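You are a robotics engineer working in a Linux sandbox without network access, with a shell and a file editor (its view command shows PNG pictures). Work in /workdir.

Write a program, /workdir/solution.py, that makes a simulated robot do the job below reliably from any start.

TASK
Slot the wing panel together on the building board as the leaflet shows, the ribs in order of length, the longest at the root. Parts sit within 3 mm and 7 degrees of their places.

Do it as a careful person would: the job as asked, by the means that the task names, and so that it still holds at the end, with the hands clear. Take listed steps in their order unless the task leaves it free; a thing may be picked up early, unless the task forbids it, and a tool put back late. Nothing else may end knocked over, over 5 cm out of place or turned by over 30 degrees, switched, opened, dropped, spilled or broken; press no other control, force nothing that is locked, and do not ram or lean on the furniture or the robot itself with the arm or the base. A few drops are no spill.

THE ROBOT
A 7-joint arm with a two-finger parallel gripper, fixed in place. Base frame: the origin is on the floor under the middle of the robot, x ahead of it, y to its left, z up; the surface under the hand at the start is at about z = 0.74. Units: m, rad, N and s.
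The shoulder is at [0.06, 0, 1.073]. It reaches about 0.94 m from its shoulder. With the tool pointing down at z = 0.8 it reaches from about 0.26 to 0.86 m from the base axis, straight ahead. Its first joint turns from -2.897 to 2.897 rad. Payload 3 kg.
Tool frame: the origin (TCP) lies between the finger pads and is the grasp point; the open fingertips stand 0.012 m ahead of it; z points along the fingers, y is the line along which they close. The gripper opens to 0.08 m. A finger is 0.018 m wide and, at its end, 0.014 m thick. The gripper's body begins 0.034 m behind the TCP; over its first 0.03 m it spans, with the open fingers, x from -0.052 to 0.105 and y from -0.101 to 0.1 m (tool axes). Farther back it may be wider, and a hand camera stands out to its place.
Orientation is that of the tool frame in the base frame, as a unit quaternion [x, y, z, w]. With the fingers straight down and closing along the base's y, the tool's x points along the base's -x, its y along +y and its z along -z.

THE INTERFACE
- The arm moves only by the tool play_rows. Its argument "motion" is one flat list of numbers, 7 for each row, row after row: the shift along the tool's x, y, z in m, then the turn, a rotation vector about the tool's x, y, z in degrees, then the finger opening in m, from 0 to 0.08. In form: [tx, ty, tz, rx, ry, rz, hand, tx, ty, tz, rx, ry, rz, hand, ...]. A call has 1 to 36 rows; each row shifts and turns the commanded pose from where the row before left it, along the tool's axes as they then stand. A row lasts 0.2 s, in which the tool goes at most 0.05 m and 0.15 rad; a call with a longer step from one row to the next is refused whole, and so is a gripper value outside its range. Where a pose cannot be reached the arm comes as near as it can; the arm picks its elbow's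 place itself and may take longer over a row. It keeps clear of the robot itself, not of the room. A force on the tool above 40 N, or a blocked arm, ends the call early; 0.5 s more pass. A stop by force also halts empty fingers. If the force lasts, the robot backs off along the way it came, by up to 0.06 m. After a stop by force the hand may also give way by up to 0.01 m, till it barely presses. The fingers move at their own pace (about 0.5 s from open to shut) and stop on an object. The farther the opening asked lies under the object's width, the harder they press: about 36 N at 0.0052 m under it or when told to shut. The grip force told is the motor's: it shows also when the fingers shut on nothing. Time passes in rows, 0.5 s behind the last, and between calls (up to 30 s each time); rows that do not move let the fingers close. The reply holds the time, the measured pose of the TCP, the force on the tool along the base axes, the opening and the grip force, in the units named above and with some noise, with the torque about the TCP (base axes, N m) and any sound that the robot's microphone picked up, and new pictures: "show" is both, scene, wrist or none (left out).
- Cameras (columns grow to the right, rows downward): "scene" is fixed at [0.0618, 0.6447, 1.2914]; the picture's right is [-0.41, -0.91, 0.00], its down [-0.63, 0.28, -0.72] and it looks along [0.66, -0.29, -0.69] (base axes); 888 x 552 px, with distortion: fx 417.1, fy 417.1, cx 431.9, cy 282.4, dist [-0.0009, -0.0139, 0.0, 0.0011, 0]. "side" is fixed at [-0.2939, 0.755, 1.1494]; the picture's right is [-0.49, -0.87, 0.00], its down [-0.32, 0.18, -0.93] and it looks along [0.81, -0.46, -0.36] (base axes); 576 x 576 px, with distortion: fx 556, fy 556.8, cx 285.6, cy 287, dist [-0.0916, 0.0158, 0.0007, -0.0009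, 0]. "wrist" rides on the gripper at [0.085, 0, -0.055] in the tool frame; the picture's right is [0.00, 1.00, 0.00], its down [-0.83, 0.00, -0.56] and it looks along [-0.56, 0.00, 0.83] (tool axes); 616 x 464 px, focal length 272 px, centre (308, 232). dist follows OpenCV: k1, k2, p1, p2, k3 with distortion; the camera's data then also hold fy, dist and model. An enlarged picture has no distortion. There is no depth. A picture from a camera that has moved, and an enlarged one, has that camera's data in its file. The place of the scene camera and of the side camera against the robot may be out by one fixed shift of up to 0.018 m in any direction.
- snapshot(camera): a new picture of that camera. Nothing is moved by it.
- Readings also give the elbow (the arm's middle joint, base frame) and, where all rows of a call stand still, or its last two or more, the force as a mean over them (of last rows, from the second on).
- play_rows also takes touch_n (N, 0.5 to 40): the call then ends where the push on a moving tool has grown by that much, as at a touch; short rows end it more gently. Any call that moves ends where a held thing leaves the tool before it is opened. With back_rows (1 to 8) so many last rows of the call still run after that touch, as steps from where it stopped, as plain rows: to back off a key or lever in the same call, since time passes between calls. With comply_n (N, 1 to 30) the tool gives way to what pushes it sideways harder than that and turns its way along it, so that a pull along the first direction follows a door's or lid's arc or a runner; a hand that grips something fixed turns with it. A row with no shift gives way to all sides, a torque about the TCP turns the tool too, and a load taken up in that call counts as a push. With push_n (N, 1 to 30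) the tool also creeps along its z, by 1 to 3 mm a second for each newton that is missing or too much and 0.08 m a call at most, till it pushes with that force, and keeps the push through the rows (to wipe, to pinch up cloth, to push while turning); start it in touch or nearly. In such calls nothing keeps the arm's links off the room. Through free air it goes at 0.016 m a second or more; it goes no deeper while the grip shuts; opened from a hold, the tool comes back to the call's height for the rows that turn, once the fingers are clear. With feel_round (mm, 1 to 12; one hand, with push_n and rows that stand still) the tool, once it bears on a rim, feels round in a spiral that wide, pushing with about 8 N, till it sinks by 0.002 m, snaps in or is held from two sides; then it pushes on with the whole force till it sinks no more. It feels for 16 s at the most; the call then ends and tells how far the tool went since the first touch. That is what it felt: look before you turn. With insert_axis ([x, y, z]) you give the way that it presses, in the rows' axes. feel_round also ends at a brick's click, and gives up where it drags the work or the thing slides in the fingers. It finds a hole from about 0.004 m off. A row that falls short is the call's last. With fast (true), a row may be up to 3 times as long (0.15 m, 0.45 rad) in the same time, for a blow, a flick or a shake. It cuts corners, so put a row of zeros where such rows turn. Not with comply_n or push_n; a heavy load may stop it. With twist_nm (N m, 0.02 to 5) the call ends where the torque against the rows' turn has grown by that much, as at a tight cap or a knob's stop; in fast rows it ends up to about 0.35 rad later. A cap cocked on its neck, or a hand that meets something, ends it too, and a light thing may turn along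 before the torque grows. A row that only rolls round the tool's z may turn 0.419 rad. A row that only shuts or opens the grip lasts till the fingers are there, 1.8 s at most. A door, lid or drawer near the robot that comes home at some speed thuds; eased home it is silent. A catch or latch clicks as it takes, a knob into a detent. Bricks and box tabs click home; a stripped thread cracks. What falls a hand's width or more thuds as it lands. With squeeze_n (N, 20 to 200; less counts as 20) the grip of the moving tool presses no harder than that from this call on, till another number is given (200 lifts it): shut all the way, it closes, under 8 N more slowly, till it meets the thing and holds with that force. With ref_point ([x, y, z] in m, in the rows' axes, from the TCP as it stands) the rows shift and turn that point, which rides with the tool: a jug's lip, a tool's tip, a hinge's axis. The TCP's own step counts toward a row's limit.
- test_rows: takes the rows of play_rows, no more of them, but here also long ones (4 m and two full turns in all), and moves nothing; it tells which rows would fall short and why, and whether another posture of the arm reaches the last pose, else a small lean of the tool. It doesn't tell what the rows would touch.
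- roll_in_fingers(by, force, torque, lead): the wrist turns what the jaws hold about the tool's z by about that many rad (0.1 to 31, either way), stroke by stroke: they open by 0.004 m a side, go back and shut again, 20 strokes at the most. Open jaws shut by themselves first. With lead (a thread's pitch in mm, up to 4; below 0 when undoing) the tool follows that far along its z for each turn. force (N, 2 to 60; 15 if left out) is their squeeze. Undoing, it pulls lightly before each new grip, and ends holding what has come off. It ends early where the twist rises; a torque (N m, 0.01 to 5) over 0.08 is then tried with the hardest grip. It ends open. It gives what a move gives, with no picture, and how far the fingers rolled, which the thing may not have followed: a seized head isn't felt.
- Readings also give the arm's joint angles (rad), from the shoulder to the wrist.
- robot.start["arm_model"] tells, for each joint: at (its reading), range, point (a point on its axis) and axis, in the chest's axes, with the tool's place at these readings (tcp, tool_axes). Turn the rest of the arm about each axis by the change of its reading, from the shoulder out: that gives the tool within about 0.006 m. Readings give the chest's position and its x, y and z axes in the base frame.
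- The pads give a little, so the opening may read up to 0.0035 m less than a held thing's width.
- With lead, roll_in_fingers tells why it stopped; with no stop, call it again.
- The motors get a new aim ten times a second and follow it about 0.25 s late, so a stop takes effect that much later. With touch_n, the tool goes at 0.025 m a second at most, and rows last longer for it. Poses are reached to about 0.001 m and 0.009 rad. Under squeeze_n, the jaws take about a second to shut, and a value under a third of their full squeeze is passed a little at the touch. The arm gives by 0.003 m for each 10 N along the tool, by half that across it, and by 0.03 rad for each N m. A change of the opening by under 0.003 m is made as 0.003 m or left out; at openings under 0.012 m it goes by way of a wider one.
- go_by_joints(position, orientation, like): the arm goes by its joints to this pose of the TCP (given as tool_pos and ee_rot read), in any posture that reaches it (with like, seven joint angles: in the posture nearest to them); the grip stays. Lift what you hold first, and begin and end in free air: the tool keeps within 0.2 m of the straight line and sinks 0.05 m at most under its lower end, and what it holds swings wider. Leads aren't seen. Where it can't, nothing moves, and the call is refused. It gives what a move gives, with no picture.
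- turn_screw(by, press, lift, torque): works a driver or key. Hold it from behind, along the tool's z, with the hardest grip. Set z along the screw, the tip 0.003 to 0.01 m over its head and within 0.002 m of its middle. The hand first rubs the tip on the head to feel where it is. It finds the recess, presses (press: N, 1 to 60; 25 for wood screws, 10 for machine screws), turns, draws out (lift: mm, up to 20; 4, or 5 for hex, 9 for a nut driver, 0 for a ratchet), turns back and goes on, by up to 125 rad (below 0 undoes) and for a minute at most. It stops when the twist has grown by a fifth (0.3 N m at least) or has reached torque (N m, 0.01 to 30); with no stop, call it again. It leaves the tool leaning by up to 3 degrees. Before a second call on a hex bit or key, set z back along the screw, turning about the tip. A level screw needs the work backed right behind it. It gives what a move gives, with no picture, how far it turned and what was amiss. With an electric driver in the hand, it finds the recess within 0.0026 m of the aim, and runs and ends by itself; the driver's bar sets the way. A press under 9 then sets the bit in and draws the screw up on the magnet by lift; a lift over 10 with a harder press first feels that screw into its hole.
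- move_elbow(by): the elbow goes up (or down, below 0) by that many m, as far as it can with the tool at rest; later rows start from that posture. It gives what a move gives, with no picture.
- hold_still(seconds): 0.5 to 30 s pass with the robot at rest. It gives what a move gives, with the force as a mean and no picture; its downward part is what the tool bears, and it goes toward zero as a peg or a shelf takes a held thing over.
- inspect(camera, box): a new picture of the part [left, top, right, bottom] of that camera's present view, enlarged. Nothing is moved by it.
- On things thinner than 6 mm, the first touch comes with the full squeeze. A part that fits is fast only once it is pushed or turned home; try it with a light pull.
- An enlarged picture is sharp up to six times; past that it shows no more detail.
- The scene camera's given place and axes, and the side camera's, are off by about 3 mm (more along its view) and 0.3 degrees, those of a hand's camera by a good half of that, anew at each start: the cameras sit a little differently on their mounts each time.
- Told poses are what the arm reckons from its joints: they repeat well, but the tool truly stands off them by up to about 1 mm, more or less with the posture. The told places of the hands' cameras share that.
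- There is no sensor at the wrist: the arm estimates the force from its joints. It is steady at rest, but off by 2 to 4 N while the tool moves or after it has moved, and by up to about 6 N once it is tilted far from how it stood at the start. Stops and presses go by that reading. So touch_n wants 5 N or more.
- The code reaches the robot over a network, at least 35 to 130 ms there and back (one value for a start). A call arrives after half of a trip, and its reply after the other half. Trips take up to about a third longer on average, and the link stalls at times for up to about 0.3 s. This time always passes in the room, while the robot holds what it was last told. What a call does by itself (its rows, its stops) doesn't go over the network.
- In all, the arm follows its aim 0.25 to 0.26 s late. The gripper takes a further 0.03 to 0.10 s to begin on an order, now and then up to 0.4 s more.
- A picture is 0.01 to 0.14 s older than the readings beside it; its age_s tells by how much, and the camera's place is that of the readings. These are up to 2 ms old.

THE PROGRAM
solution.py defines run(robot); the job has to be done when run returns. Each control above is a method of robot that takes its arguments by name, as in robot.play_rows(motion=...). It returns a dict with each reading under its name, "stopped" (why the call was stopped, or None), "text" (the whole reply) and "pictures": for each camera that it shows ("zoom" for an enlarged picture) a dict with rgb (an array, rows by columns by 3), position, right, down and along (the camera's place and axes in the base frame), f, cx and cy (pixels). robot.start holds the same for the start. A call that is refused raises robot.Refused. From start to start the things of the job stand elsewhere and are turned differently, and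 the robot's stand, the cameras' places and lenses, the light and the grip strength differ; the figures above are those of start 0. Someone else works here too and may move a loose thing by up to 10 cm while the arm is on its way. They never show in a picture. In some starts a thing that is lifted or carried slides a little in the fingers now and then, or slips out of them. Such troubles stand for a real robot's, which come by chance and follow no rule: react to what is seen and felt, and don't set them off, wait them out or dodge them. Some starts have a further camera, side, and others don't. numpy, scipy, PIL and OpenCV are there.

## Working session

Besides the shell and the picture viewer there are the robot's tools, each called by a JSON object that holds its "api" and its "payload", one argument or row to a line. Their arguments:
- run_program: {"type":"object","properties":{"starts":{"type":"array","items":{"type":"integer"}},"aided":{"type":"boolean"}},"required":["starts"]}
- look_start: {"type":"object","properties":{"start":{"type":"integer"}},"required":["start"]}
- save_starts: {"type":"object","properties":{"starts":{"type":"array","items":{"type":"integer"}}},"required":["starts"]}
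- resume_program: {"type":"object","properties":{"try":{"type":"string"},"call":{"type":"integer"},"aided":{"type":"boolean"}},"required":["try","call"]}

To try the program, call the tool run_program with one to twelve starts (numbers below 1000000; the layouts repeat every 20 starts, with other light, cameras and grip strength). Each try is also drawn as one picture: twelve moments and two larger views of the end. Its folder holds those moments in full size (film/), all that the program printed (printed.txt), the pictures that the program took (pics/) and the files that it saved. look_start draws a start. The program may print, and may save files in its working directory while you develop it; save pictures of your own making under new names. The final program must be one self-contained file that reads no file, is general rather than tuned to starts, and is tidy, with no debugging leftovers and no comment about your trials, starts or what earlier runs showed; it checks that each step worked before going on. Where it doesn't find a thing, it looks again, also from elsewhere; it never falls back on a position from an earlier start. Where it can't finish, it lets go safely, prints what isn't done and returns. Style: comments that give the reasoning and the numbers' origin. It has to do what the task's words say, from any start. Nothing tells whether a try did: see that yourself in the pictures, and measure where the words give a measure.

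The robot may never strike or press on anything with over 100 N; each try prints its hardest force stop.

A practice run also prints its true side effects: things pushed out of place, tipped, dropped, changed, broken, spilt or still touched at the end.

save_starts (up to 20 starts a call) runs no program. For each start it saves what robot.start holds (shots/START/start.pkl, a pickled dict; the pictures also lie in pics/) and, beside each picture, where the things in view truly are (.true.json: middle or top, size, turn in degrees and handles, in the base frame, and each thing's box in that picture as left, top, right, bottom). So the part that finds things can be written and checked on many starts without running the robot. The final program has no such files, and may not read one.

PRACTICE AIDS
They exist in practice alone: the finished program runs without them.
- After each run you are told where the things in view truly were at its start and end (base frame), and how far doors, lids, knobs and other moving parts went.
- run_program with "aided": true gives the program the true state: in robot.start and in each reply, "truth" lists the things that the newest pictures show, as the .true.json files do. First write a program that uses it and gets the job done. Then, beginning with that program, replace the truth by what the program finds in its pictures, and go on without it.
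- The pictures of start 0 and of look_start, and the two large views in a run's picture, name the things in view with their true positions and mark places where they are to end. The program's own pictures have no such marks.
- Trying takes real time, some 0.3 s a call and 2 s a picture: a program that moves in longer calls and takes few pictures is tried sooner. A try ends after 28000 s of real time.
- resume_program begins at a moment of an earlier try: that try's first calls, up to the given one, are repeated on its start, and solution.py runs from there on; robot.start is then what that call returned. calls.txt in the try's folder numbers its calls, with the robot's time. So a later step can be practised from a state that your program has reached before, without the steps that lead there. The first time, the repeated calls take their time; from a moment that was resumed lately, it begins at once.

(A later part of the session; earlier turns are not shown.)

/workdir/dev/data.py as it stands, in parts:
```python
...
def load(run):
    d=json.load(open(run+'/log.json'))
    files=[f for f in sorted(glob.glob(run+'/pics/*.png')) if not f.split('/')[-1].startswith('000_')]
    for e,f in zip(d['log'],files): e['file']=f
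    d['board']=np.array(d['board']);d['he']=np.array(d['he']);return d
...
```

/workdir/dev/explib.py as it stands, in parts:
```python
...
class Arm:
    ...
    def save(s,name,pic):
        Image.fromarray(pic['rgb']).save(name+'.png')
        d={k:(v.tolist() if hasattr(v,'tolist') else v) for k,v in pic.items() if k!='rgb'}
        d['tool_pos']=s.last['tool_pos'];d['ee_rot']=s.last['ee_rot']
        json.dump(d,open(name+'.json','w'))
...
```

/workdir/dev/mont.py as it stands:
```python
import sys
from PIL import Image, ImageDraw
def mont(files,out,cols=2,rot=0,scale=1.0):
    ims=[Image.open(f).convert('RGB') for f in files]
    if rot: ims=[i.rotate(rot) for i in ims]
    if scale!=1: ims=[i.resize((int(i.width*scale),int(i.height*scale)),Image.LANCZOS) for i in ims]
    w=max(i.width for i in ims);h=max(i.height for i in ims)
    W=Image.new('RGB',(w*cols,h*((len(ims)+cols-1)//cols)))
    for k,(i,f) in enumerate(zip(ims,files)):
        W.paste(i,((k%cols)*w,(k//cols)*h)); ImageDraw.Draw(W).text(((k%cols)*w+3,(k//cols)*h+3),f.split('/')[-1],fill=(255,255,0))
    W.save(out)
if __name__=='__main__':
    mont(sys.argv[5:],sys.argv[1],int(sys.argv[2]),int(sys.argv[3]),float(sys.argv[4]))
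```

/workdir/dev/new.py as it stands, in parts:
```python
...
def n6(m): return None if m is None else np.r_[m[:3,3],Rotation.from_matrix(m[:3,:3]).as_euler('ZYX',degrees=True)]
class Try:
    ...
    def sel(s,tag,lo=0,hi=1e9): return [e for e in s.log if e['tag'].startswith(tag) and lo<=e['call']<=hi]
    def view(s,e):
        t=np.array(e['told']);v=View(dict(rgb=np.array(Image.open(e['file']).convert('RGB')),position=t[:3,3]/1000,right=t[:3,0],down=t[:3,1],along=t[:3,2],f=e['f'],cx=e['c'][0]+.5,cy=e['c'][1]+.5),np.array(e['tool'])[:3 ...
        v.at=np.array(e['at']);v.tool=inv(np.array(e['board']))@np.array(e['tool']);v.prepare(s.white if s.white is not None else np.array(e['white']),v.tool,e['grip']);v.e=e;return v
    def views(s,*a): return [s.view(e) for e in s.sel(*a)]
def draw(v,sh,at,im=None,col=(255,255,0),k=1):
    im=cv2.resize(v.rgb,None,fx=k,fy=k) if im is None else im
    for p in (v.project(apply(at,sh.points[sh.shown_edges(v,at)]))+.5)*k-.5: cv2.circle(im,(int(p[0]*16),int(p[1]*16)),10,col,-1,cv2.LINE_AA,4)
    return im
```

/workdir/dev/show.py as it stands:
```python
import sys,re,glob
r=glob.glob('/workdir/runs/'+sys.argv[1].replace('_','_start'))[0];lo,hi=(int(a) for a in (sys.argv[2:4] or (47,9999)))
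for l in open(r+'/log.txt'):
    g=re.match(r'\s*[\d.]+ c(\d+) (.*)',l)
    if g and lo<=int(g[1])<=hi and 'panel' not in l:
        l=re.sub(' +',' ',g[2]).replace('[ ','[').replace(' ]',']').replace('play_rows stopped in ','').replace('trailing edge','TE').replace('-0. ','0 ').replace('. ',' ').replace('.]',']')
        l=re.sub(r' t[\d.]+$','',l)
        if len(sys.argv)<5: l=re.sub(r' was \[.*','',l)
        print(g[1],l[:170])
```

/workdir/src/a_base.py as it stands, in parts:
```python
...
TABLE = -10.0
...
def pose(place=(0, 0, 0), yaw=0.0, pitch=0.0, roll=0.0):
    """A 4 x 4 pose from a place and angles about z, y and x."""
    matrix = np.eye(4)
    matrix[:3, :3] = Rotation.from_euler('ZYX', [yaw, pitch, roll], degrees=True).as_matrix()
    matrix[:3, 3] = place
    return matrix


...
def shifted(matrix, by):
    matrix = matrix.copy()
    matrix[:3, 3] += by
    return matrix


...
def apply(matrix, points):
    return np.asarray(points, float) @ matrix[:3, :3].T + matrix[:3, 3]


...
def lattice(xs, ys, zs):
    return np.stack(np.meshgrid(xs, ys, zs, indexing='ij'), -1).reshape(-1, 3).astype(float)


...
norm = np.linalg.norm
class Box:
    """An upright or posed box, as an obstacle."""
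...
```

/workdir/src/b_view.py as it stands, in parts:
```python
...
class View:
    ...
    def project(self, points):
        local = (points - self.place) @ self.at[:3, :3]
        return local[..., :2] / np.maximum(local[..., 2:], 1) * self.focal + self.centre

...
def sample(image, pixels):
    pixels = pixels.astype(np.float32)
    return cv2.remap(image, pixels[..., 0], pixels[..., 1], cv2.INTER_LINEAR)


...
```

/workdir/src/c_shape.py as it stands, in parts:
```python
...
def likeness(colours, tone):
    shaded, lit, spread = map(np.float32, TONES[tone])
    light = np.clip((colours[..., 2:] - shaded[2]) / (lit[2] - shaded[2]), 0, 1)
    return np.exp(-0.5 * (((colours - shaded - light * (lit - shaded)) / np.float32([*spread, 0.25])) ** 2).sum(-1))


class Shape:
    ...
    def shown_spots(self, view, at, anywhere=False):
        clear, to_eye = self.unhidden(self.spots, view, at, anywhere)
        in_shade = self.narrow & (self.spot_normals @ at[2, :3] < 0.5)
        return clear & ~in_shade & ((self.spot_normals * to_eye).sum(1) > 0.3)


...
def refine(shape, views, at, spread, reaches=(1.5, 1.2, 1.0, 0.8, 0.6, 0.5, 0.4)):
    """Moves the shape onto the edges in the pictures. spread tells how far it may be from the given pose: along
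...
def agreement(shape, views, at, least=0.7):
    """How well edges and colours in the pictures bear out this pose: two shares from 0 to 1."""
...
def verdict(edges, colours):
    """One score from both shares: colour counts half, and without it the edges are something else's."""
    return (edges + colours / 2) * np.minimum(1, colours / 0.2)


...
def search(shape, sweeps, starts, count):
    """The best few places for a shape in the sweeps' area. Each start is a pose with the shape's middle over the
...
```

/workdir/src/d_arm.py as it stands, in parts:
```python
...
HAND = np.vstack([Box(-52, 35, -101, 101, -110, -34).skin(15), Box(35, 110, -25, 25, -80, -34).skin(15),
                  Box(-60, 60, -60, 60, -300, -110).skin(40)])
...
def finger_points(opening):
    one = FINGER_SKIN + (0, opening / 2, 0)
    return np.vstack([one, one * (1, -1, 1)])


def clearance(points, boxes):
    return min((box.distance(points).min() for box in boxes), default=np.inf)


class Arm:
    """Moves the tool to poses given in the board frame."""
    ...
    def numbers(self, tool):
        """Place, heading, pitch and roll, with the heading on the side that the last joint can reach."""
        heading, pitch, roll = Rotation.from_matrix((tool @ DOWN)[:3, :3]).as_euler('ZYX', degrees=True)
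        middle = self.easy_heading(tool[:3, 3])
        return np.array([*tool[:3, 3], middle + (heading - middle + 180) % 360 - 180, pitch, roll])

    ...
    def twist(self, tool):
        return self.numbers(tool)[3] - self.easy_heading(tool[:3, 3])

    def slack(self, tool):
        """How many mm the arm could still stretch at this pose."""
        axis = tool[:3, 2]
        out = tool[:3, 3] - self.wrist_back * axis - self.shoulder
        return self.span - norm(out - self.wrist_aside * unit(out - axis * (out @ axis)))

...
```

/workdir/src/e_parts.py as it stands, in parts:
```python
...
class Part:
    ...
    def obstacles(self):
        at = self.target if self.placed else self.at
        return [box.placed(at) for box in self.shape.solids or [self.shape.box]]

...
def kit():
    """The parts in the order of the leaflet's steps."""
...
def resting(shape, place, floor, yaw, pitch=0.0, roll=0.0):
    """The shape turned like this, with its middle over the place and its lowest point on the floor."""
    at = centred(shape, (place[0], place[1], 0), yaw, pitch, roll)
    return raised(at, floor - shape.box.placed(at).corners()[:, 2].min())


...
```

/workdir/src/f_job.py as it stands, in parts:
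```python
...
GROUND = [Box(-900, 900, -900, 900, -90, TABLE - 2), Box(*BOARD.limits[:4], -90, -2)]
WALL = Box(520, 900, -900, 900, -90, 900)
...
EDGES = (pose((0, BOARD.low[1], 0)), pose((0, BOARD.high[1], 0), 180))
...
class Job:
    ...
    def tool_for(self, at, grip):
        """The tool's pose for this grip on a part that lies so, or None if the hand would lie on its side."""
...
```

{"api": "run_program", "payload": {
  "starts": [0,1,2,3,4,5]
}}

```text
start 0: the program ran to its end; ended at 980 s after 379 calls; force stops 2, the hardest at 40 N; side effects: none; picture: runs/024_start0/film.png
truly, at the start (base frame, m): main spar middle [0.223, 0.581, 0.757], turned 47.0 degrees; low spar middle [0.247, 0.564, 0.755], turned 45.0 degrees; trailing edge middle [0.354, 0.503, 0.752], turned 43.0 degrees; leading edge middle [0.304, 0.515, 0.753], turned 44.0 degrees; carbon spar middle [0.271, 0.54, 0.751], turned 45.0 degrees; wing rib middle [0.649, 0.04, 0.759], turned 45.0 degrees; wing rib middle [0.756, 0.176, 0.759], turned 45.0 degrees; wing rib middle [0.587, 0.092, 0.759], turned 45.0 degrees; wing rib middle [0.779, 0.143, 0.759], turned 45.0 degrees; wing rib middle [0.667, 0.002, 0.759], turned 45.0 degrees; wing rib middle [0.608, 0.056, 0.759], turned 45.0 degrees; wing rib middle [0.715, 0.192, 0.759], turned 45.0 degrees; wing servo middle [0.472, 0.501, 0.755], turned 45.0 degrees; wing servo middle [0.606, 0.303, 0.755], turned 104.0 degrees; wing leaflet middle [0.71, 0.467, 0.873], turned -47.0 degrees
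truly, at the end (base frame, m): main spar middle [0.267, 0.608, 0.749], turned 45.0 degrees; low spar middle [0.338, 0.176, 0.747], turned 135.0 degrees; trailing edge middle [0.486, 0.323, 0.754], turned 127.0 degrees; leading edge middle [0.304, 0.515, 0.753], turned 44.0 degrees; carbon spar middle [0.271, 0.54, 0.751], turned 45.0 degrees; wing rib middle [0.649, 0.04, 0.759], turned 45.0 degrees; wing rib middle [0.756, 0.176, 0.759], turned 45.0 degrees; wing rib middle [0.587, 0.092, 0.759], turned 45.0 degrees; wing rib middle [0.779, 0.143, 0.759], turned 45.0 degrees; wing rib middle [0.667, 0.002, 0.759], turned 45.0 degrees; wing rib middle [0.608, 0.056, 0.759], turned 45.0 degrees; wing rib middle [0.715, 0.192, 0.759], turned 45.0 degrees; wing servo middle [0.472, 0.501, 0.755], turned 45.0 degrees; wing servo middle [0.606, 0.303, 0.755], turned 104.0 degrees; orange propeller middle [0.046, 0.59, 0.747], turned -45.0 degrees; orange propeller middle [0.013, 0.558, 0.747], turned -45.0 degrees
the brown spar does not go into its place
Not done: the brown spar does not go into its place

start 1: the program ran to its end; ended at 1282 s after 541 calls; force stops 0; side effects: none; picture: runs/024_start1/film.png
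truly, at the start (base frame, m): main spar middle [0.294, 0.658, 0.757], turned 45.0 degrees; low spar middle [0.32, 0.624, 0.755], turned 45.0 degrees; trailing edge middle [0.395, 0.556, 0.752], turned 45.0 degrees; leading edge middle [0.343, 0.553, 0.753], turned 43.0 degrees; carbon spar middle [0.342, 0.61, 0.751], turned 45.0 degrees; wing rib middle [0.719, 0.111, 0.759], turned 45.0 degrees; wing rib middle [0.826, 0.247, 0.759], turned 45.0 degrees; wing rib middle [0.647, 0.139, 0.759], turned 43.0 degrees; wing rib middle [0.85, 0.213, 0.759], turned 45.0 degrees; wing rib middle [0.738, 0.073, 0.759], turned 45.0 degrees; wing rib middle [0.679, 0.127, 0.759], turned 45.0 degrees; wing rib middle [0.786, 0.263, 0.759], turned 45.0 degrees; wing servo middle [0.647, 0.442, 0.755], turned 88.0 degrees; wing servo middle [0.524, 0.56, 0.755], turned -30.0 degrees; orange propeller middle [0.084, 0.629, 0.747], turned -45.0 degrees; white propeller middle [0.052, 0.596, 0.747], turned -45.0 degrees
truly, at the end (base frame, m): main spar middle [0.487, 0.324, 0.759], turned 135.0 degrees; low spar middle [0.512, 0.35, 0.757], turned 135.0 degrees; trailing edge middle [0.556, 0.393, 0.754], turned 127.0 degrees; leading edge middle [0.46, 0.298, 0.759], turned 135.0 degrees; carbon spar middle [0.487, 0.324, 0.774], turned 135.0 degrees; wing rib middle [0.405, 0.454, 0.763], turned 45.0 degrees; wing rib middle [0.438, 0.417, 0.763], turned 45.0 degrees; wing rib middle [0.47, 0.379, 0.763], turned 45.0 degrees; wing rib middle [0.503, 0.341, 0.763], turned 45.0 degrees; wing rib middle [0.536, 0.303, 0.763], turned 45.0 degrees; wing rib middle [0.569, 0.265, 0.763], turned 45.0 degrees; wing rib middle [0.602, 0.227, 0.763], turned 45.0 degrees; wing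 servo middle [0.516, 0.379, 0.756], turned 150.0 degrees; wing servo middle [0.552, 0.285, 0.766], turned -45.0 degrees; wing leaflet middle [0.764, 0.601, 0.873], turned -43.0 degrees
the servo 1 cannot be gripped where it lies

start 2: the program ran to its end; ended at 2193 s after 889 calls; force stops 0; side effects: none; picture: runs/024_start2/film.png
truly, at the start (base frame, m): main spar middle [0.219, 0.671, 0.754], turned 46.0 degrees; low spar middle [0.249, 0.637, 0.755], turned 50.0 degrees; trailing edge middle [0.331, 0.552, 0.752], turned 47.0 degrees; leading edge middle [0.296, 0.585, 0.753], turned 45.0 degrees; carbon spar middle [0.271, 0.61, 0.751], turned 45.0 degrees; wing rib middle [0.649, 0.111, 0.759], turned 45.0 degrees; wing rib middle [0.756, 0.247, 0.759], turned 45.0 degrees; wing rib middle [0.594, 0.154, 0.759], turned 41.0 degrees; wing rib middle [0.779, 0.213, 0.759], turned 45.0 degrees; wing rib middle [0.667, 0.073, 0.759], turned 45.0 degrees; wing rib middle [0.608, 0.127, 0.759], turned 45.0 degrees; wing rib middle [0.715, 0.263, 0.759], turned 45.0 degrees; wing servo middle [0.468, 0.524, 0.755], turned -118.0 degrees; wing servo middle [0.895, 0.225, 0.755], turned 73.0 degrees
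truly, at the end (base frame, m): main spar middle [0.416, 0.324, 0.759], turned 135.0 degrees; low spar middle [0.442, 0.349, 0.757], turned 135.0 degrees; trailing edge middle [0.485, 0.394, 0.754], turned 127.0 degrees; leading edge middle [0.39, 0.298, 0.759], turned 135.0 degrees; carbon spar middle [0.416, 0.325, 0.774], turned 135.0 degrees; wing rib middle [0.334, 0.455, 0.763], turned 45.0 degrees; wing rib middle [0.738, 0.263, 0.752], turned 48.0 degrees; wing rib middle [0.4, 0.379, 0.763], turned 45.0 degrees; wing rib middle [0.433, 0.341, 0.763], turned 45.0 degrees; wing rib middle [0.466, 0.303, 0.763], turned 45.0 degrees; wing rib middle [0.499, 0.265, 0.763], turned 45.0 degrees; wing rib middle [0.532, 0.227, 0.763], turned 45.0 degrees; wing servo middle [0.48, 0.352, 0.756], turned 124.0 degrees; wing servo middle [0.895, 0.225, 0.755], turned 73.0 degrees; wing leaflet middle [0.717, 0.56, 0.873], turned -47.0 degrees
the rib 2 does not go into its place
the servo 1 does not go into its place
the servo 2 cannot be gripped where it lies

start 3: the program ran to its end; ended at 1143 s after 476 calls; force stops 0; side effects: none; picture: runs/024_start3/film.png
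truly, at the start (base frame, m): main spar middle [0.154, 0.682, 0.749], turned 48.0 degrees; low spar middle [0.211, 0.67, 0.755], turned 45.0 degrees; trailing edge middle [0.289, 0.592, 0.752], turned 45.0 degrees; leading edge middle [0.261, 0.62, 0.753], turned 45.0 degrees; carbon spar middle [0.235, 0.646, 0.751], turned 45.0 degrees; wing rib middle [0.613, 0.147, 0.759], turned 45.0 degrees; wing rib middle [0.72, 0.282, 0.759], turned 45.0 degrees; wing rib middle [0.555, 0.184, 0.759], turned 52.0 degrees; wing rib middle [0.744, 0.249, 0.759], turned 45.0 degrees; wing rib middle [0.632, 0.108, 0.759], turned 45.0 degrees; wing rib middle [0.573, 0.162, 0.759], turned 45.0 degrees; wing rib middle [0.68, 0.298, 0.759], turned 45.0 degrees; wing servo middle [0.495, 0.548, 0.755], turned -40.0 degrees; wing servo middle [0.333, 0.278, 0.755], turned 136.0 degrees
truly, at the end (base frame, m): main spar middle [0.381, 0.359, 0.759], turned 135.0 degrees; low spar middle [0.406, 0.385, 0.757], turned 135.0 degrees; trailing edge middle [0.45, 0.429, 0.754], turned 127.0 degrees; leading edge middle [0.355, 0.334, 0.759], turned 135.0 degrees; carbon spar middle [0.381, 0.36, 0.774], turned 135.0 degrees; wing rib middle [0.299, 0.49, 0.763], turned 45.0 degrees; wing rib middle [0.332, 0.452, 0.763], turned 45.0 degrees; wing rib middle [0.365, 0.414, 0.763], turned 45.0 degrees; wing rib middle [0.398, 0.376, 0.763], turned 45.0 degrees; wing rib middle [0.527, 0.227, 0.748], turned 46.0 degrees; wing rib middle [0.464, 0.3, 0.763], turned 45.0 degrees; wing rib middle [0.497, 0.263, 0.763], turned 45.0 degrees; wing servo middle [0.447, 0.319, 0.766], turned -45.0 degrees; wing servo middle [0.245, 0.338, 0.746], turned -176.0 degrees; wing leaflet middle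 [0.693, 0.59, 0.873], turned -47.0 degrees
the rib 5 cannot be gripped where it lies
the servo 1 was not found

start 4: the program ran to its end; ended at 1249 s after 568 calls; force stops 0; side effects: none; picture: runs/024_start4/film.png
truly, at the start (base frame, m): main spar middle [0.277, 0.667, 0.749], turned 48.0 degrees; low spar middle [0.299, 0.644, 0.755], turned 47.0 degrees; trailing edge middle [0.374, 0.529, 0.752], turned 45.0 degrees; leading edge middle [0.372, 0.577, 0.753], turned 47.0 degrees; carbon spar middle [0.342, 0.61, 0.751], turned 45.0 degrees; wing rib middle [0.719, 0.111, 0.759], turned 45.0 degrees; wing rib middle [0.826, 0.247, 0.759], turned 45.0 degrees; wing rib middle [0.668, 0.146, 0.759], turned 47.0 degrees; wing rib middle [0.85, 0.213, 0.759], turned 45.0 degrees; wing rib middle [0.738, 0.073, 0.759], turned 45.0 degrees; wing rib middle [0.679, 0.127, 0.759], turned 45.0 degrees; wing rib middle [0.786, 0.263, 0.759], turned 45.0 degrees; wing servo middle [0.55, 0.518, 0.755], turned 37.0 degrees; wing servo middle [0.636, 0.399, 0.755], turned -19.0 degrees
truly, at the end (base frame, m): main spar middle [0.486, 0.325, 0.759], turned 135.0 degrees; low spar middle [0.512, 0.35, 0.757], turned 135.0 degrees; trailing edge middle [0.557, 0.393, 0.754], turned 127.0 degrees; leading edge middle [0.461, 0.299, 0.759], turned 135.0 degrees; carbon spar middle [0.487, 0.324, 0.774], turned 135.0 degrees; wing rib middle [0.405, 0.455, 0.763], turned 45.0 degrees; wing rib middle [0.438, 0.417, 0.763], turned 45.0 degrees; wing rib middle [0.471, 0.379, 0.763], turned 45.0 degrees; wing rib middle [0.504, 0.342, 0.763], turned 45.0 degrees; wing rib middle [0.536, 0.304, 0.763], turned 45.0 degrees; wing rib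 middle [0.569, 0.266, 0.763], turned 45.0 degrees; wing rib middle [0.602, 0.228, 0.763], turned 45.0 degrees; wing servo middle [0.552, 0.284, 0.766], turned -45.0 degrees; wing servo middle [0.445, 0.393, 0.764], turned 141.0 degrees; wing leaflet middle [0.738, 0.619, 0.873], turned -48.0 degrees
the servo 1 cannot be gripped where it lies

start 5: the program ran to its end; ended at 1297 s after 488 calls; force stops 0; side effects: none; picture: runs/024_start5/film.png
truly, at the start (base frame, m): main spar middle [0.197, 0.671, 0.749], turned 45.0 degrees; low spar middle [0.236, 0.655, 0.755], turned 44.0 degrees; trailing edge middle [0.355, 0.572, 0.748], turned 38.0 degrees; leading edge middle [0.296, 0.585, 0.753], turned 45.0 degrees; carbon spar middle [0.271, 0.61, 0.751], turned 45.0 degrees; wing rib middle [0.649, 0.111, 0.759], turned 45.0 degrees; wing rib middle [0.756, 0.247, 0.759], turned 45.0 degrees; wing rib middle [0.587, 0.143, 0.759], turned 47.0 degrees; wing rib middle [0.779, 0.213, 0.759], turned 45.0 degrees; wing rib middle [0.667, 0.073, 0.759], turned 45.0 degrees; wing rib middle [0.608, 0.127, 0.759], turned 45.0 degrees; wing rib middle [0.715, 0.263, 0.759], turned 45.0 degrees; wing servo middle [0.556, 0.413, 0.755], turned 44.0 degrees; wing servo middle [0.399, 0.197, 0.755], turned -124.0 degrees; battery deck middle [0.172, 0.709, 0.748], turned -45.0 degrees; orange propeller middle [0.046, 0.661, 0.747], turned -45.0 degrees
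truly, at the end (base frame, m): main spar middle [0.371, 0.29, 0.751], turned 176.0 degrees; low spar middle [0.236, 0.655, 0.755], turned 44.0 degrees; trailing edge middle [0.485, 0.394, 0.754], turned 127.0 degrees; leading edge middle [0.237, 0.348, 0.745], turned 135.0 degrees; carbon spar middle [0.271, 0.61, 0.751], turned 45.0 degrees; wing rib middle [0.649, 0.111, 0.759], turned 45.0 degrees; wing rib middle [0.756, 0.247, 0.759], turned 45.0 degrees; wing rib middle [0.587, 0.143, 0.759], turned 47.0 degrees; wing rib middle [0.779, 0.213, 0.759], turned 45.0 degrees; wing rib middle [0.667, 0.073, 0.759], turned 45.0 degrees; wing rib middle [0.608, 0.127, 0.759], turned 45.0 degrees; wing rib middle [0.715, 0.263, 0.759], turned 45.0 degrees; wing servo middle [0.556, 0.413, 0.755], turned 44.0 degrees; wing servo middle [0.399, 0.197, 0.755], turned -124.0 degrees; wing leaflet middle [0.705, 0.547, 0.873], turned -48.0 degrees; battery deck middle [0.172, 0.709, 0.748], turned -45.0 degrees
the brown spar does not go into its place
Not done: the brown spar does not go into its place
```

```bash
cd /workdir; python3 dev/drops.py 024
```

```text
== 024_start0  F40@62
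 c81 DROP brown 82[-348 90 4 91 -2 -90] P <park> pale 112[0 -110 -10 -180 0 0] s <draw_out> brown 81[-349 104 5 91 -2 -89] s <draw_out> brown 83[-349 104 5 91 -2 -89] s <draw_out> brown 82[-349 104 5 91 -2 -89] s <draw_out> brown 81[-349 103 5 91 -2 -89] s <draw_out> brown 79[-349 104 5 91 -2 -89] s <draw_out> brown 80[-349 104 5 91 -2 -89] s <draw_out> brown 84[-349 110 2 91 -1 -68] s <draw_out> brown 81[-347 130 1 90 0 -89] s <draw_out> brown 79[-347 146 1 90 0 -90] s <draw_out> brown 78[-347 146 0 90 0 -89] F40@292 s <draw_out> brown 79[-347 146 0 90 0 -89] s <draw_out> brown 81[-347 146 1 90 0 -89] s <draw_out> brown 78[-347 146 0 90 0 -89] s <draw_out> brown 79[-347 146 0 90 0 -89] s <draw_out> brown 79[-347 147 0 90 0 -89] s <draw_out> **FAILED c379 the brown spar does not go into its place
== 024_start1 
 c248 DROP rib 7 101[230 111 -10 88 0 0] PF PF P OK
 c311 DROP ?69 ?66 ?68 w0 w0 w0 w0 w0 s <draw_out> servo 1 82[-9 60 6 101 1 -91] **FAILED c386 the servo 1 cannot be gripped where it lies
 c398 DROP servo 2 109[-140 191 -9 107 0 0] P c418 DROP servo 2 107[-139 193 -9 114 0 -1] P OK
 c460 DROP LE 119[-264 61 -2 88 0 0] P OK
 c501 DROP w0 carbon 88[-85 169 -6 170 2 7] P OK
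== 024_start2 
 c57 DROP TE 121[-221 100 -2 92 0 -1] P OK
 c164 DROP rib 2 119[286 155 -3 94 0 -71] P <park> rib 7 108[12 -109 -10 180 0 0] PF <stand> rib 2 128[286 155 -3 94 0 -72] PF <stand> rib 2 129[286 155 -3 93 0 -72] PF <stand> rib 2 126[286 155 -3 94 0 -72] PF <stand> rib 2 127[285 155 -3 93 0 -72] PF <stand> rib 2 128[285 155 -3 93 0 -72] PF <stand> rib 2 127[285 155 -3 94 0 -72] PF <stand> rib 2 128[286 155 -3 93 0 -72] PF <stand> rib 2 127[286 155 -3 93 0 -72] PF <stand> rib 2 127[286 155 -3 94 0 -72] PF <stand> rib 2 128[286 155 -3 94 0 -72] PF <stand> rib 2 128[286 155 -3 94 0 -72] PF <stand> rib 2 127[286 155 -3 94 0 -72] PF <stand> rib 2 126[285 155 -3 94 0 -72] PF <stand> rib 2 129[286 155 -3 94 0 -72] PF <stand> rib 2 129[286 155 -3 94 0 -72] PF <stand> **FAILED c385 the rib 2 does not go into its place **FAILED c772 the servo 1 does not go into its place
 c786 DROP servo 2 86[41 63 6 82 0 -90] **FAILED c799 the servo 2 cannot be gripped where it lies
 c811 DROP LE 126[-269 100 -2 90 0 0] P OK
 c854 DROP carbon 103[3 2 24 180 0 -37] P OK
== 024_start3 
 c208 DROP w0 rib 5 122[210 -10 -9 90 0 -61] **FAILED c226 the rib 5 cannot be gripped where it lies
 c282 DROP w0 w0 ?0 w0 w0 w0 w0 w0 w0 **FAILED c328 the servo 1 was not found
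 c341 DROP servo 2 108[-28 172 -9 94 0 0] P c359 DROP servo 2 108[-28 171 -10 95 0 0] P OK
 c401 DROP LE 114[-197 60 8 113 3 -8] P OK
 c442 DROP carbon 106[-125 105 8 172 0 14] P OK
== 024_start4 
 c59 DROP TE 114[-126 84 3 120 0 -27] P OK
 c120 DROP pale 68[-140 48 34 148 2 123] PF <stand> ?63 pale 96[-131 57 15 147 2 4] P OK
 c180 DROP rib 1 111[301 -18 -4 89 0 0] P OK
 c306 DROP rib 6 116[275 -22 -4 90 0 0] P OK
 c371 DROP servo 1 104[-71 21 24 101 0 -138] **FAILED c381 the servo 1 cannot be gripped where it lies
 c393 DROP servo 2 108[75 17 1 91 0 0] OK
 c417 DROP LE 106[-38 -56 8 167 -5 -40] P OK
 c465 DROP carbon 87[-67 27 30 161 -2 -41] PF PF PF P P OK
== 024_start5 
 c80 DROP brown 90[-213 50 13 134 2 88] P <park> LE 111[-143 -109 -11 -180 0 0] ?0 w0 w0 w0 s <draw_out> brown 93[-74 -41 1 41 0 -90] s <draw_out> brown 97[-61 -56 2 41 0 -90] s <draw_out> brown 97[-46 -43 2 41 0 -90] s <draw_out> brown 98[-33 -58 1 41 0 -90] s <draw_out> brown 98[-18 -45 1 41 0 -90] s <draw_out> brown 99[-4 -60 2 41 0 -90] s <draw_out> brown 100[-18 -45 2 41 0 -90] s <draw_out> brown 97[-4 -60 1 41 0 -90] s <draw_out> brown 99[-16 -46 2 41 0 -90] s <draw_out> brown 96[-3 -62 2 41 0 -90] s <draw_out> brown 98[-15 -48 1 41 0 -90] s <draw_out> brown 100[-2 -63 1 41 0 -90] s <draw_out> brown 96[-15 -47 2 41 0 -90] s <draw_out> brown 99[-1 -63 2 41 0 -90] s <draw_out> brown 97[-15 -48 1 42 0 -90] s <draw_out> **FAILED c488 the brown spar does not go into its place
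```

```bash
cd /workdir; cat >> dev/new.py <<'E'
def state(name,call=None):
    """An offline Job from the state saved at a call (the last one at or before it)."""
    S=pickle.load(open(glob.glob('/workdir/runs/'+name.replace('_','_start'))[0]+'/states.pkl','rb'))
    st=pickle.loads(S[max(k for k in S if call is None or k<=call)])
    s=Job.__new__(Job);s.arm=Arm.__new__(Arm);vars(s.arm).update(st['arm']);m=s.arm.aim
    s.arm.reply=dict(tool_pos=m[:3,3]/1000,ee_rot=Rotation.from_matrix(m[:3,:3]).as_quat(),grip_width=.08)
    s.parts=kit();s.load=np.zeros((0,3));s.leaflet=Box(-230,230,0,60,0,300,st['leaflet'])
    for q,x in zip(s.parts,st['parts']): q.at,q.dropped,q.placed=x
    return s,next(q for q in s.parts if q.name==st['part'])
E
cat > /tmp/t.py <<'E'
from dev.new import *
j,p=state('024_5');print(n6(p.at),[(q.name,n6(q.at)) for q in j.parts if q.at is not None and abs(q.at[0,3])<200 and q is not p])
sh=p.shape;jut=6.93
for edge in EDGES:
  for x in (0,55,100):
    g=edge@pose((x,-jut,1.5),0,0,-90);print(n6(g),clearance(apply(g,sh.points),j.obstacles(p)),clearance(apply(shifted(g,-15*edge[:3,1]),sh.points),j.obstacles(p)))
T=Try('024_3');E=T.sel('',282,328);print([(e['call'],e['tag'][:11]) for e in E])
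E
python3 /tmp/t.py; python3 dev/show.py 024_2 164 235 | cut -c1-120 | tail -22;  python3 dev/show.py 024_2 600 680 | cut -c1-120 | head -24
```

```text
[-143.1 -109.4  -10.2 -180.    -0.    -0.1] [('trailing edge', array([ -0. ,  99. ,  -0.2, 172.2,  -0. ,  -1.1])), ('brown spar', array([-14.8, -47.9,   1.4,  41.5,   0.1, -89.7])), ('servo 1', array([  77.9, -101.3,   -9.5,   11.4,   -0. ,    0.2])), ('servo 2', array([ 36.2, 162.2,  -9.8, 178.8,  -0.2,  -0.4]))]
[  0.  -66.4   1.5   0.    0.  -90. ] 3.4334910798535887 3.441368228624248
[ 55.  -66.4   1.5   0.    0.  -90. ] 3.4334910798535887 3.441368228624248
[100.  -66.4   1.5   0.    0.  -90. ] 0.24129706769099335 -0.6733171852614799
[  0.  146.4   1.5 180.    0.  -90. ] 6.251636281825199 -5.650671298012651
[-55.  146.4   1.5 180.    0.  -90. ] 6.251636281825171 -5.650671298012651
[-100.   146.4    1.5  180.     0.   -90. ] 6.519217054336956 -5.528837641888197
[(286, 'look_widely'), (288, 'look_widely'), (290, 'look_widely'), (293, 'look_widely'), (296, 'look_widely'), (298, 'look_widely'), (300, 'look_closel'), (303, 'look_closel'), (306, 'look_widely'), (309, 'look_widely'), (312, 'look_widely'), (314, 'look_widely'), (316, 'look_widely'), (319, 'look_widely'), (321, 'look_widely'), (323, 'look_widely'), (325, 'look_widely'), (328, 'look_widely')]
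202  plan [-1.7 -11.6 13.5 -8 0 90] 27 [24.2 -68 1.5 0 0 -90]
205  stop row 6: touch [276.4 152.5 17.6] [-0.3 0.1 1.2] w31.9
206  stop row 2: touch [276.7 152.5 17.4] [-0.1 0.3 1] w31.9
206  PICKFAIL [285.8 155.1 -2.8 93.4 -0.1 -71.9] w31.9 [0 -0.3 4.9]
208 STAND rib 2 True
214 close rib 2 True 128 [285.5 155 -2.7 93.5 0.1 -72] 128 79 5 79 5
214  plan None
214  plan None
214 STAND park rib 2 False
214  plan [16.3 -11.6 13.4 -8 0 90] 26.70043215907845 [24.2 -68 1.5 0 0 -90]
217  stop row 5: touch [275.8 170.2 18] [-0.9 -0.2 2.8] w33.0
218  stop row 2: touch [276.1 170.1 17.9] [-0.9 0.5 2.6] w33.0
218  PICKFAIL [285.6 155.1 -2.8 93.4 -0.1 -72] w33.0 [0.6 -0.7 5.5]
220 STAND rib 2 True
226 close rib 2 True 129 [285.6 155.2 -2.8 93.4 0.1 -72] 129 80 5 79 5
226  plan None
226  plan None
226 STAND park rib 2 False
226  plan [32.3 -11.6 12.6 -8 0 90] 25.29869985887757 [24.2 -68 1.5 0 0 -90]
229  stop row 6: touch [275.7 186.1 17.4] [1.2 -1.1 0.4] w31.0
230  PICKFAIL [285.5 154.9 -2.9 93.4 0 -71.9] w30.8 [0.7 -0.1 5.1]
232 STAND rib 2 True
600 close servo 1 True 105 [408.7 268.7 -9.2 -151.6 -0.6 -0.4] 105
600 WIDE servo 1 [303.3 212] 110 105
600  plan None
600  plan None
600 STAND park servo 1 False
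601  TEXT out of reach, approached as far as the arm can: row 3 (row 3: the arm is stretched; short by 0.013 m and 0.0 r
602  TEXT out of reach, approached as far as the arm can: row 3 (row 3: the arm is stretched; short by 0.006 m and 0.0 r
602  shove [433.3 281.9 1.6] [321.5 221.5 1.6]
602 STAND draw_out servo 1 True
607 WIDE servo 1 [303.3 211.7] 55 0
616 close servo 1 False 57 [398 263.1 -9.7 22.8 -3.4 -0.2] 57
616 WIDE servo 1 [303.3 211.7] 110 57
625 close servo 1 True 104 [408.7 268.6 -9.1 -151.7 -0.3 -0.5] 104
625 WIDE servo 1 [315 195] 100.0 104
625  plan None
625  plan None
625 STAND park servo 1 False
626  TEXT out of reach, approached as far as the arm can: row 3 (row 3: the arm is stretched; short by 0.013 m and 0.0 r
627  shove [433.2 281.7 1.8] [321.3 221.5 1.8]
627 STAND draw_out servo 1 True
632 WIDE servo 1 [303.1 211.7] 55 0
641 close servo 1 True 105 [408.8 268.5 -9.4 -151.6 -0.7 -0.4] 105
641 WIDE servo 1 [303.1 211.7] 110 105
641  plan None
```

```bash
cd /workdir; for r in 008_start2 012_start22 014_start22 024_start2; do echo $r; grep -h "servo" runs/$r/log.txt | head -4 | sed 's/  */ /g' | cut -c1-150; done; grep -h leaflet runs/024_start2/log.txt| sed 's/  */ /g'; python3 - <<'E'
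import json,glob,numpy as np
for s in range(20):
    P={}
    for f in glob.glob('/workdir/shots/%d/pics/*.true.json'%s)+glob.glob('/workdir/shots/%d/*.true.json'%s):
        d=json.load(open(f));d=d if isinstance(d,list) else d.get('things',d)
        for t in d:
            if 'servo' in t['name']: P[tuple(np.round(t['middle'][:2],3).tolist())]=1
    print(s,[(p,round(float(np.hypot(p[0]-.06,p[1])),3)) for p in P],end='; ')
E
```

```text
008_start2
012_start22
 servo 1 [ 408.7 269.1 -9.7 -151.9 0. 0. ] [102, 91, 63, 61] 
 servo 2 [-104.3 178.3 -9.6 17.5 -0.5 0.8] [102, 91, 63, 61] 
014_start22
 servo 1 [ 409.1 269. -9.9 -152.2 -0.2 -0.3] ['104'] 
 servo 2 [-104.6 178.4 -9.8 17.5 -0.7 0.9] ['84'] 
024_start2
 servo 1 [ 409.3 268.7 -10. -152.4 0.1 -0.2] ['103'] 
 servo 2 [-104.2 178.2 -9.4 16.6 -1. 0.4] ['89'] 
1095.9 c497 close servo 1 True 106 [ 408.9 268.8 -9.9 -151.8 -0.4 -0.2] 106 was [ 409.3 268.7 -10. -152.4 0.1 -0.2] t0.6
1095.9 c497 STAND park servo 1 False
 33.8 c20 leaflet [ 43. 288.9 -10. -2.1 0. -26. ] shoulder [ -22.5 -480.4 322.5]grep: runs/008_start2/log.txt: No such file or directory
Traceback (most recent call last):
  File "<stdin>", line 7, in <module>
KeyError: 'middle'
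```

```bash
cd /workdir; cat > /tmp/t.py <<'E'
from dev.new import *
j,p=state('024_2',620);a=j.arm;p.at=pose((408.8,268.6,-10),-151.8);print(a.span,a.wrist_back,a.wrist_aside,a.shoulder)
R=[]
for g in p.grips:
    t=j.tool_for(p.at,g)
    if t is not None: R.append((a.slack(t),a.twist(t),clearance(apply(t,HAND),GROUND),clearance(apply(t,HAND),[j.leaflet]),clearance(apply(t,HAND),[WALL]),clearance(apply(t,finger_points(g.width+5)),GROUND),g.width,*a.numbers(t)[3:5]))
R=np.array(R);R=R[R[:,2]>-5];print(R[np.argsort(-R[:,0])[:9]])
import re
for r in sorted(glob.glob('runs/01[234]_*'))+sorted(glob.glob('runs/024_*')):
    L=open(r+'/log.txt').read();m=re.search(r'shoulder \[(.*?)\]',L)
    if not m: continue
    sh=np.array(m[1].split(),float);S=[np.array(x.split(),float)[:2] for x in re.findall(r'\n +servo \d \[(.*?)\]',L)]
    print(int(r.split('start')[1]),[int(norm(s-sh[:2])) for s in S],end=' ')
E
python3 /tmp/t.py; python3 -c "
import json,glob
print(open(glob.glob('/workdir/shots/2/**/*scene*.true.json',recursive=True)[0]).read()[:300])"
```

```text
719.3275233371746 206.92717999999996 88.0526957819044 [ -22.5 -480.4  322.5]
[[ 26.4 102.8   4.8  -6.5  67.1   8.1  13.  208.2  50. ]
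 [ 23.6 102.9   2.5  -4.1  64.8   5.9  13.  208.2  50. ]
 [ 19.2 102.9  16.7  -1.9  50.3   9.1  13.  208.2  40. ]
 [ 16.7 103.   14.    0.1  48.3   6.4  13.  208.2  40. ]
 [  8.4 -77.1   4.3  14.3  44.1  15.   13.   28.2 -30. ]
 [  6.7 -77.1  -0.5  13.7  43.4  10.2  13.   28.2 -30. ]
 [  6.7 102.9  28.5   5.4  35.   10.2  13.  208.2  30. ]
 [  4.6 -77.   -3.5  14.   41.9   7.2  13.   28.2 -30. ]
 [  4.6 103.   25.5   6.4  33.5   7.2  13.  208.2  30. ]]
22 [864, 663] 23 [388, 699] 24 [700, 713] 25 [391, 644] 26 [859, 700] 27 [697, 719] 28 [737, 713] 29 [659, 543] 30 [717, 640] 32 [542, 551, 551] 34 [795, 786] 35 [589, 691] 29 [658, 683] 22 [864, 663] 23 [389, 699] 25 [391, 644] 27 [697, 719] 31 [790, 839] 33 [624, 637] 34 [786, 794] 35 [589, 691] 36 [632, 662] 37 [796, 662] 38 [652, 694] 39 [686, 695] 0 [625, 648] 1 [734, 726] 2 [864, 663] 3 [389, 699] 4 [700, 712] 5 [391, 644] {"time_s": 0.0, "things": [{"name": "main spar", "centre": [0.219, 0.671, 0.754], "size": [0.33, 0.003, 0.019], "yaw": 46.0, "tilt": 2, "foot_top_z": [0.74, 0.769], "box": [326, 312, 413, 549]}, {"name": "low spar", "centre": [0.249, 0.637, 0.755], "size": [0.33, 0.003, 0.015], "yaw": 50.0, "tilt": /tmp/t.py:5: UserWarning: Gimbal lock detected. Setting third angle to zero since it is not possible to uniquely determine all angles.
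  t=j.tool_for(p.at,g)
```

```bash
cd /workdir; python3 - <<'E'
import json,glob,numpy as np
for s in range(20):
    P={}
    for f in glob.glob('/workdir/shots/%d/**/*.true.json'%s,recursive=True):
        for t in json.load(open(f))['things']:
            P[t['name']+str(t['centre'])]=t
    L=[t for t in P.values() if 'leaflet' in t['name']]
    if s in (2,6,11): print(s,L[:1],[t['centre'] for t in P.values() if 'servo' in t['name']])
    else: print(s,L[0]['size'] if L else None,[int(1000*np.hypot(t['centre'][0]-.06,t['centre'][1])) for t in P.values() if 'servo' in t['name']],end='; ')
from dev.new import *
T=Try('024_2');E=T.sel('',594,601)+T.sel('find_leaflet');mont([e['file'] for e in E[-2:]],'/tmp/m.png',2)
E
```

```text
0 [0.42, 0.193, 0.265] [648, 624]; 1 None [734, 727]; 2 [] [[0.468, 0.524, 0.755], [0.895, 0.225, 0.755]]
3 None [699, 389]; 4 None [713, 700]; 5 None [645, 392]; 6 [] [[0.491, 0.551, 0.755], [0.899, 0.178, 0.755]]
7 None [697, 719]; 8 None [714, 738]; 9 None [684, 659]; 10 None [640, 717]; 11 [] [[0.304, 0.803, 0.755], [0.712, 0.447, 0.755]]
12 [0.42, 0.193, 0.265] [543, 551]; 13 [0.42, 0.193, 0.265] [625, 638]; 14 None [794, 786]; 15 None [691, 589]; 16 None [632, 661]; 17 None [663, 796]; 18 None [652, 694]; 19 None [694, 686]; 
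```

View /tmp/m.png

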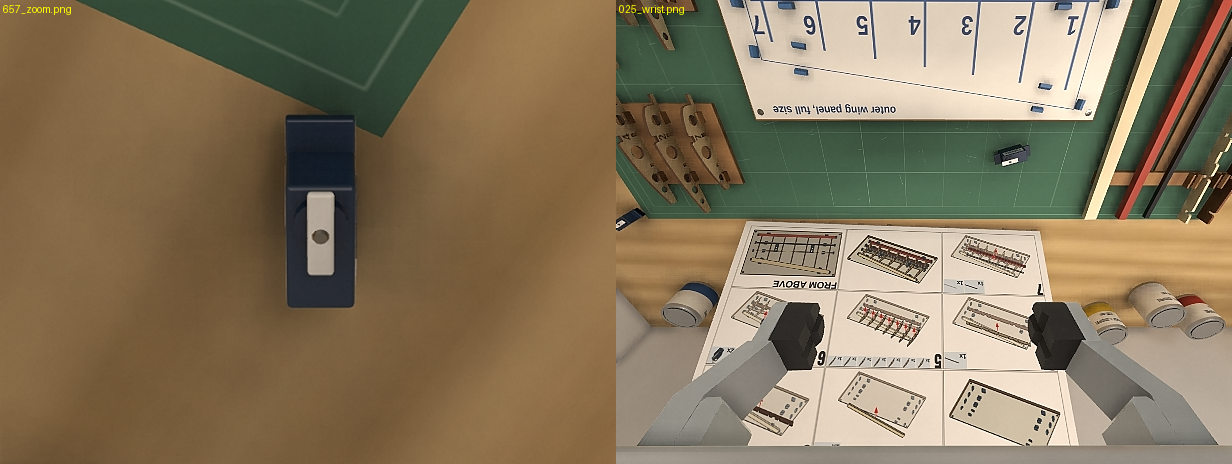

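```bash
cd /workdir; python3 - <<'E'
from dev.new import *
A=Try('024_2').sel('',209,214);T=Try('024_3');B=T.sel('',286,316)
p=np.array([[-80.6,-111.7,-4.]]);print([(e['call'],T.view(e).project(p)[0].round()) for e in B])
mont([e['file'] for e in A[-2:]+[e for e in B if e['call'] in (286,288)]],'/tmp/m.png',2)
E
python3 dev/show.py 024_3 276 305 | cut -c1-130
```

```text
[(286, array([436., -33.])), (288, array([224., 399.])), (290, array([257., 355.])), (293, array([372.,  99.])), (296, array([403., 219.])), (298, array([221., 250.])), (300, array([320., 236.])), (303, array([281., 243.])), (306, array([454.,  28.])), (309, array([229., 374.])), (312, array([663., -91.])), (314, array([ 36., 375.])), (316, array([ 631., -853.]))]
279  pick [24.3 -90.8 -9.5 -89.5 0.1 0.5] w12.3 [-0.4 0 0.3]
282 DROP at [-10.5 -53.1 71.6]
288 WIDE servo 1 [-10.5 -53.1] 55 0
293 WIDE servo 1 [-10.5 -53.1] 110 0
303 close servo 1 False 0 None
303 WIDE servo 1 [0 -95] 200.0 0
```

View /tmp/m.png

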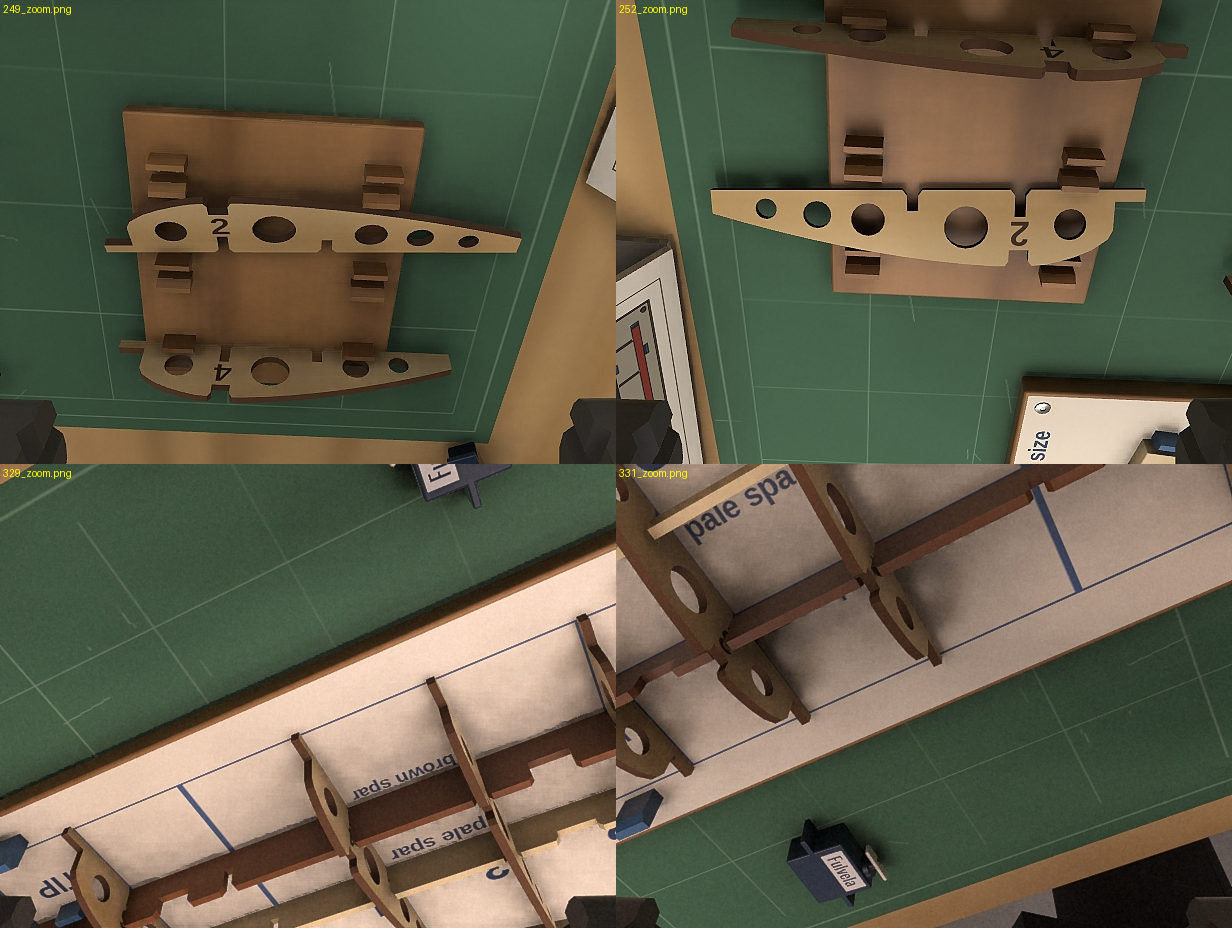

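```bash
cd /workdir; cat > /tmp/t.py <<'E'
from dev.new import *
T=Try('024_3');p=kit()[10];sh=p.shape
for lo,hi in ((290,293),(296,298),(300,303)):
    V=T.views('',lo,hi)
    R=[]
    for roll in (90,-90):
        for yaw in (-131,49):
          for d in lattice((-3,0,3),(-3,0,3),[0]):
            at=refine(sh,V,resting(sh,(-80.6+d[0],-111.7+d[1]),TABLE,yaw,0,roll),(5,5,3,2,2,5));R.append((agreement(sh,V,at),at))
    a,at=max(R,key=lambda r:r[0][0]);print(np.round(a,2).tolist(),n6(at),verdict(*a))
    for v in V:
        s=sh.shown_spots(v,at)
        for tone in ('navy','white'):
            sp=apply(at,sh.spots[s&(sh.spot_tones==tone)])
            if len(sp): c=sample(v.colours,v.project(sp[None]))[0];print('  ',tone,len(c),np.round(np.median(c,axis=0),2).tolist(),round(float(likeness(c,tone).mean()),2))
ims=[cv2.resize(draw(v,sh,at),None,fx=1,fy=1) for v in V]
side=1 if at[2,1]>0 else -1
g=lattice(np.arange(-25,25,.11),[6.5*side],np.arange(33,-3,-.11));f=sample(V[1].rgb,V[1].project(apply(at,g)).reshape(455,-1,2)).transpose(1,0,2)
f=np.pad(f,((0,464-f.shape[0]),(0,0),(0,0)));Image.fromarray(np.hstack([ims[0][:,100:520],ims[1][:,100:520],f])).save('/tmp/m.png');print(side)
E
python3 /tmp/t.py
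```

```text
[0.22, 0.34] [ -92.3 -100.1   -3.9   51.7    1.1   86.7] 0.39413195375219956
   navy 29 [-0.17000000178813934, 0.12999999523162842, -1.1699999570846558] 0.39
   navy 20 [-0.05000000074505806, 0.11999999731779099, -0.7200000286102295] 0.27
[0.2, 0.04] [ -92.6  -99.5   -5.3 -128.8    3.   -87.9] 0.03827198672071624
   navy 37 [-0.12999999523162842, 0.11999999731779099, -0.8399999737739563] 0.42
   white 8 [-0.28999999165534973, 0.09000000357627869, -1.840000033378601] 0.0
   navy 29 [-0.17000000178813934, 0.10999999940395355, -1.159999966621399] 0.38
[0.33, 0.11] [ -92.   -99.2   -3.6 -130.6   -0.5  -89.5] 0.21501122525218164
   navy 37 [-0.10000000149011612, 0.14000000059604645, -0.75] 0.34
   white 8 [-0.20999999344348907, 0.07999999821186066, -1.5700000524520874] 0.0
   navy 32 [-0.17000000178813934, 0.20999999344348907, -1.1799999475479126] 0.32
   white 8 [-0.20000000298023224, 0.05999999865889549, -1.149999976158142] 0.07
-1
```

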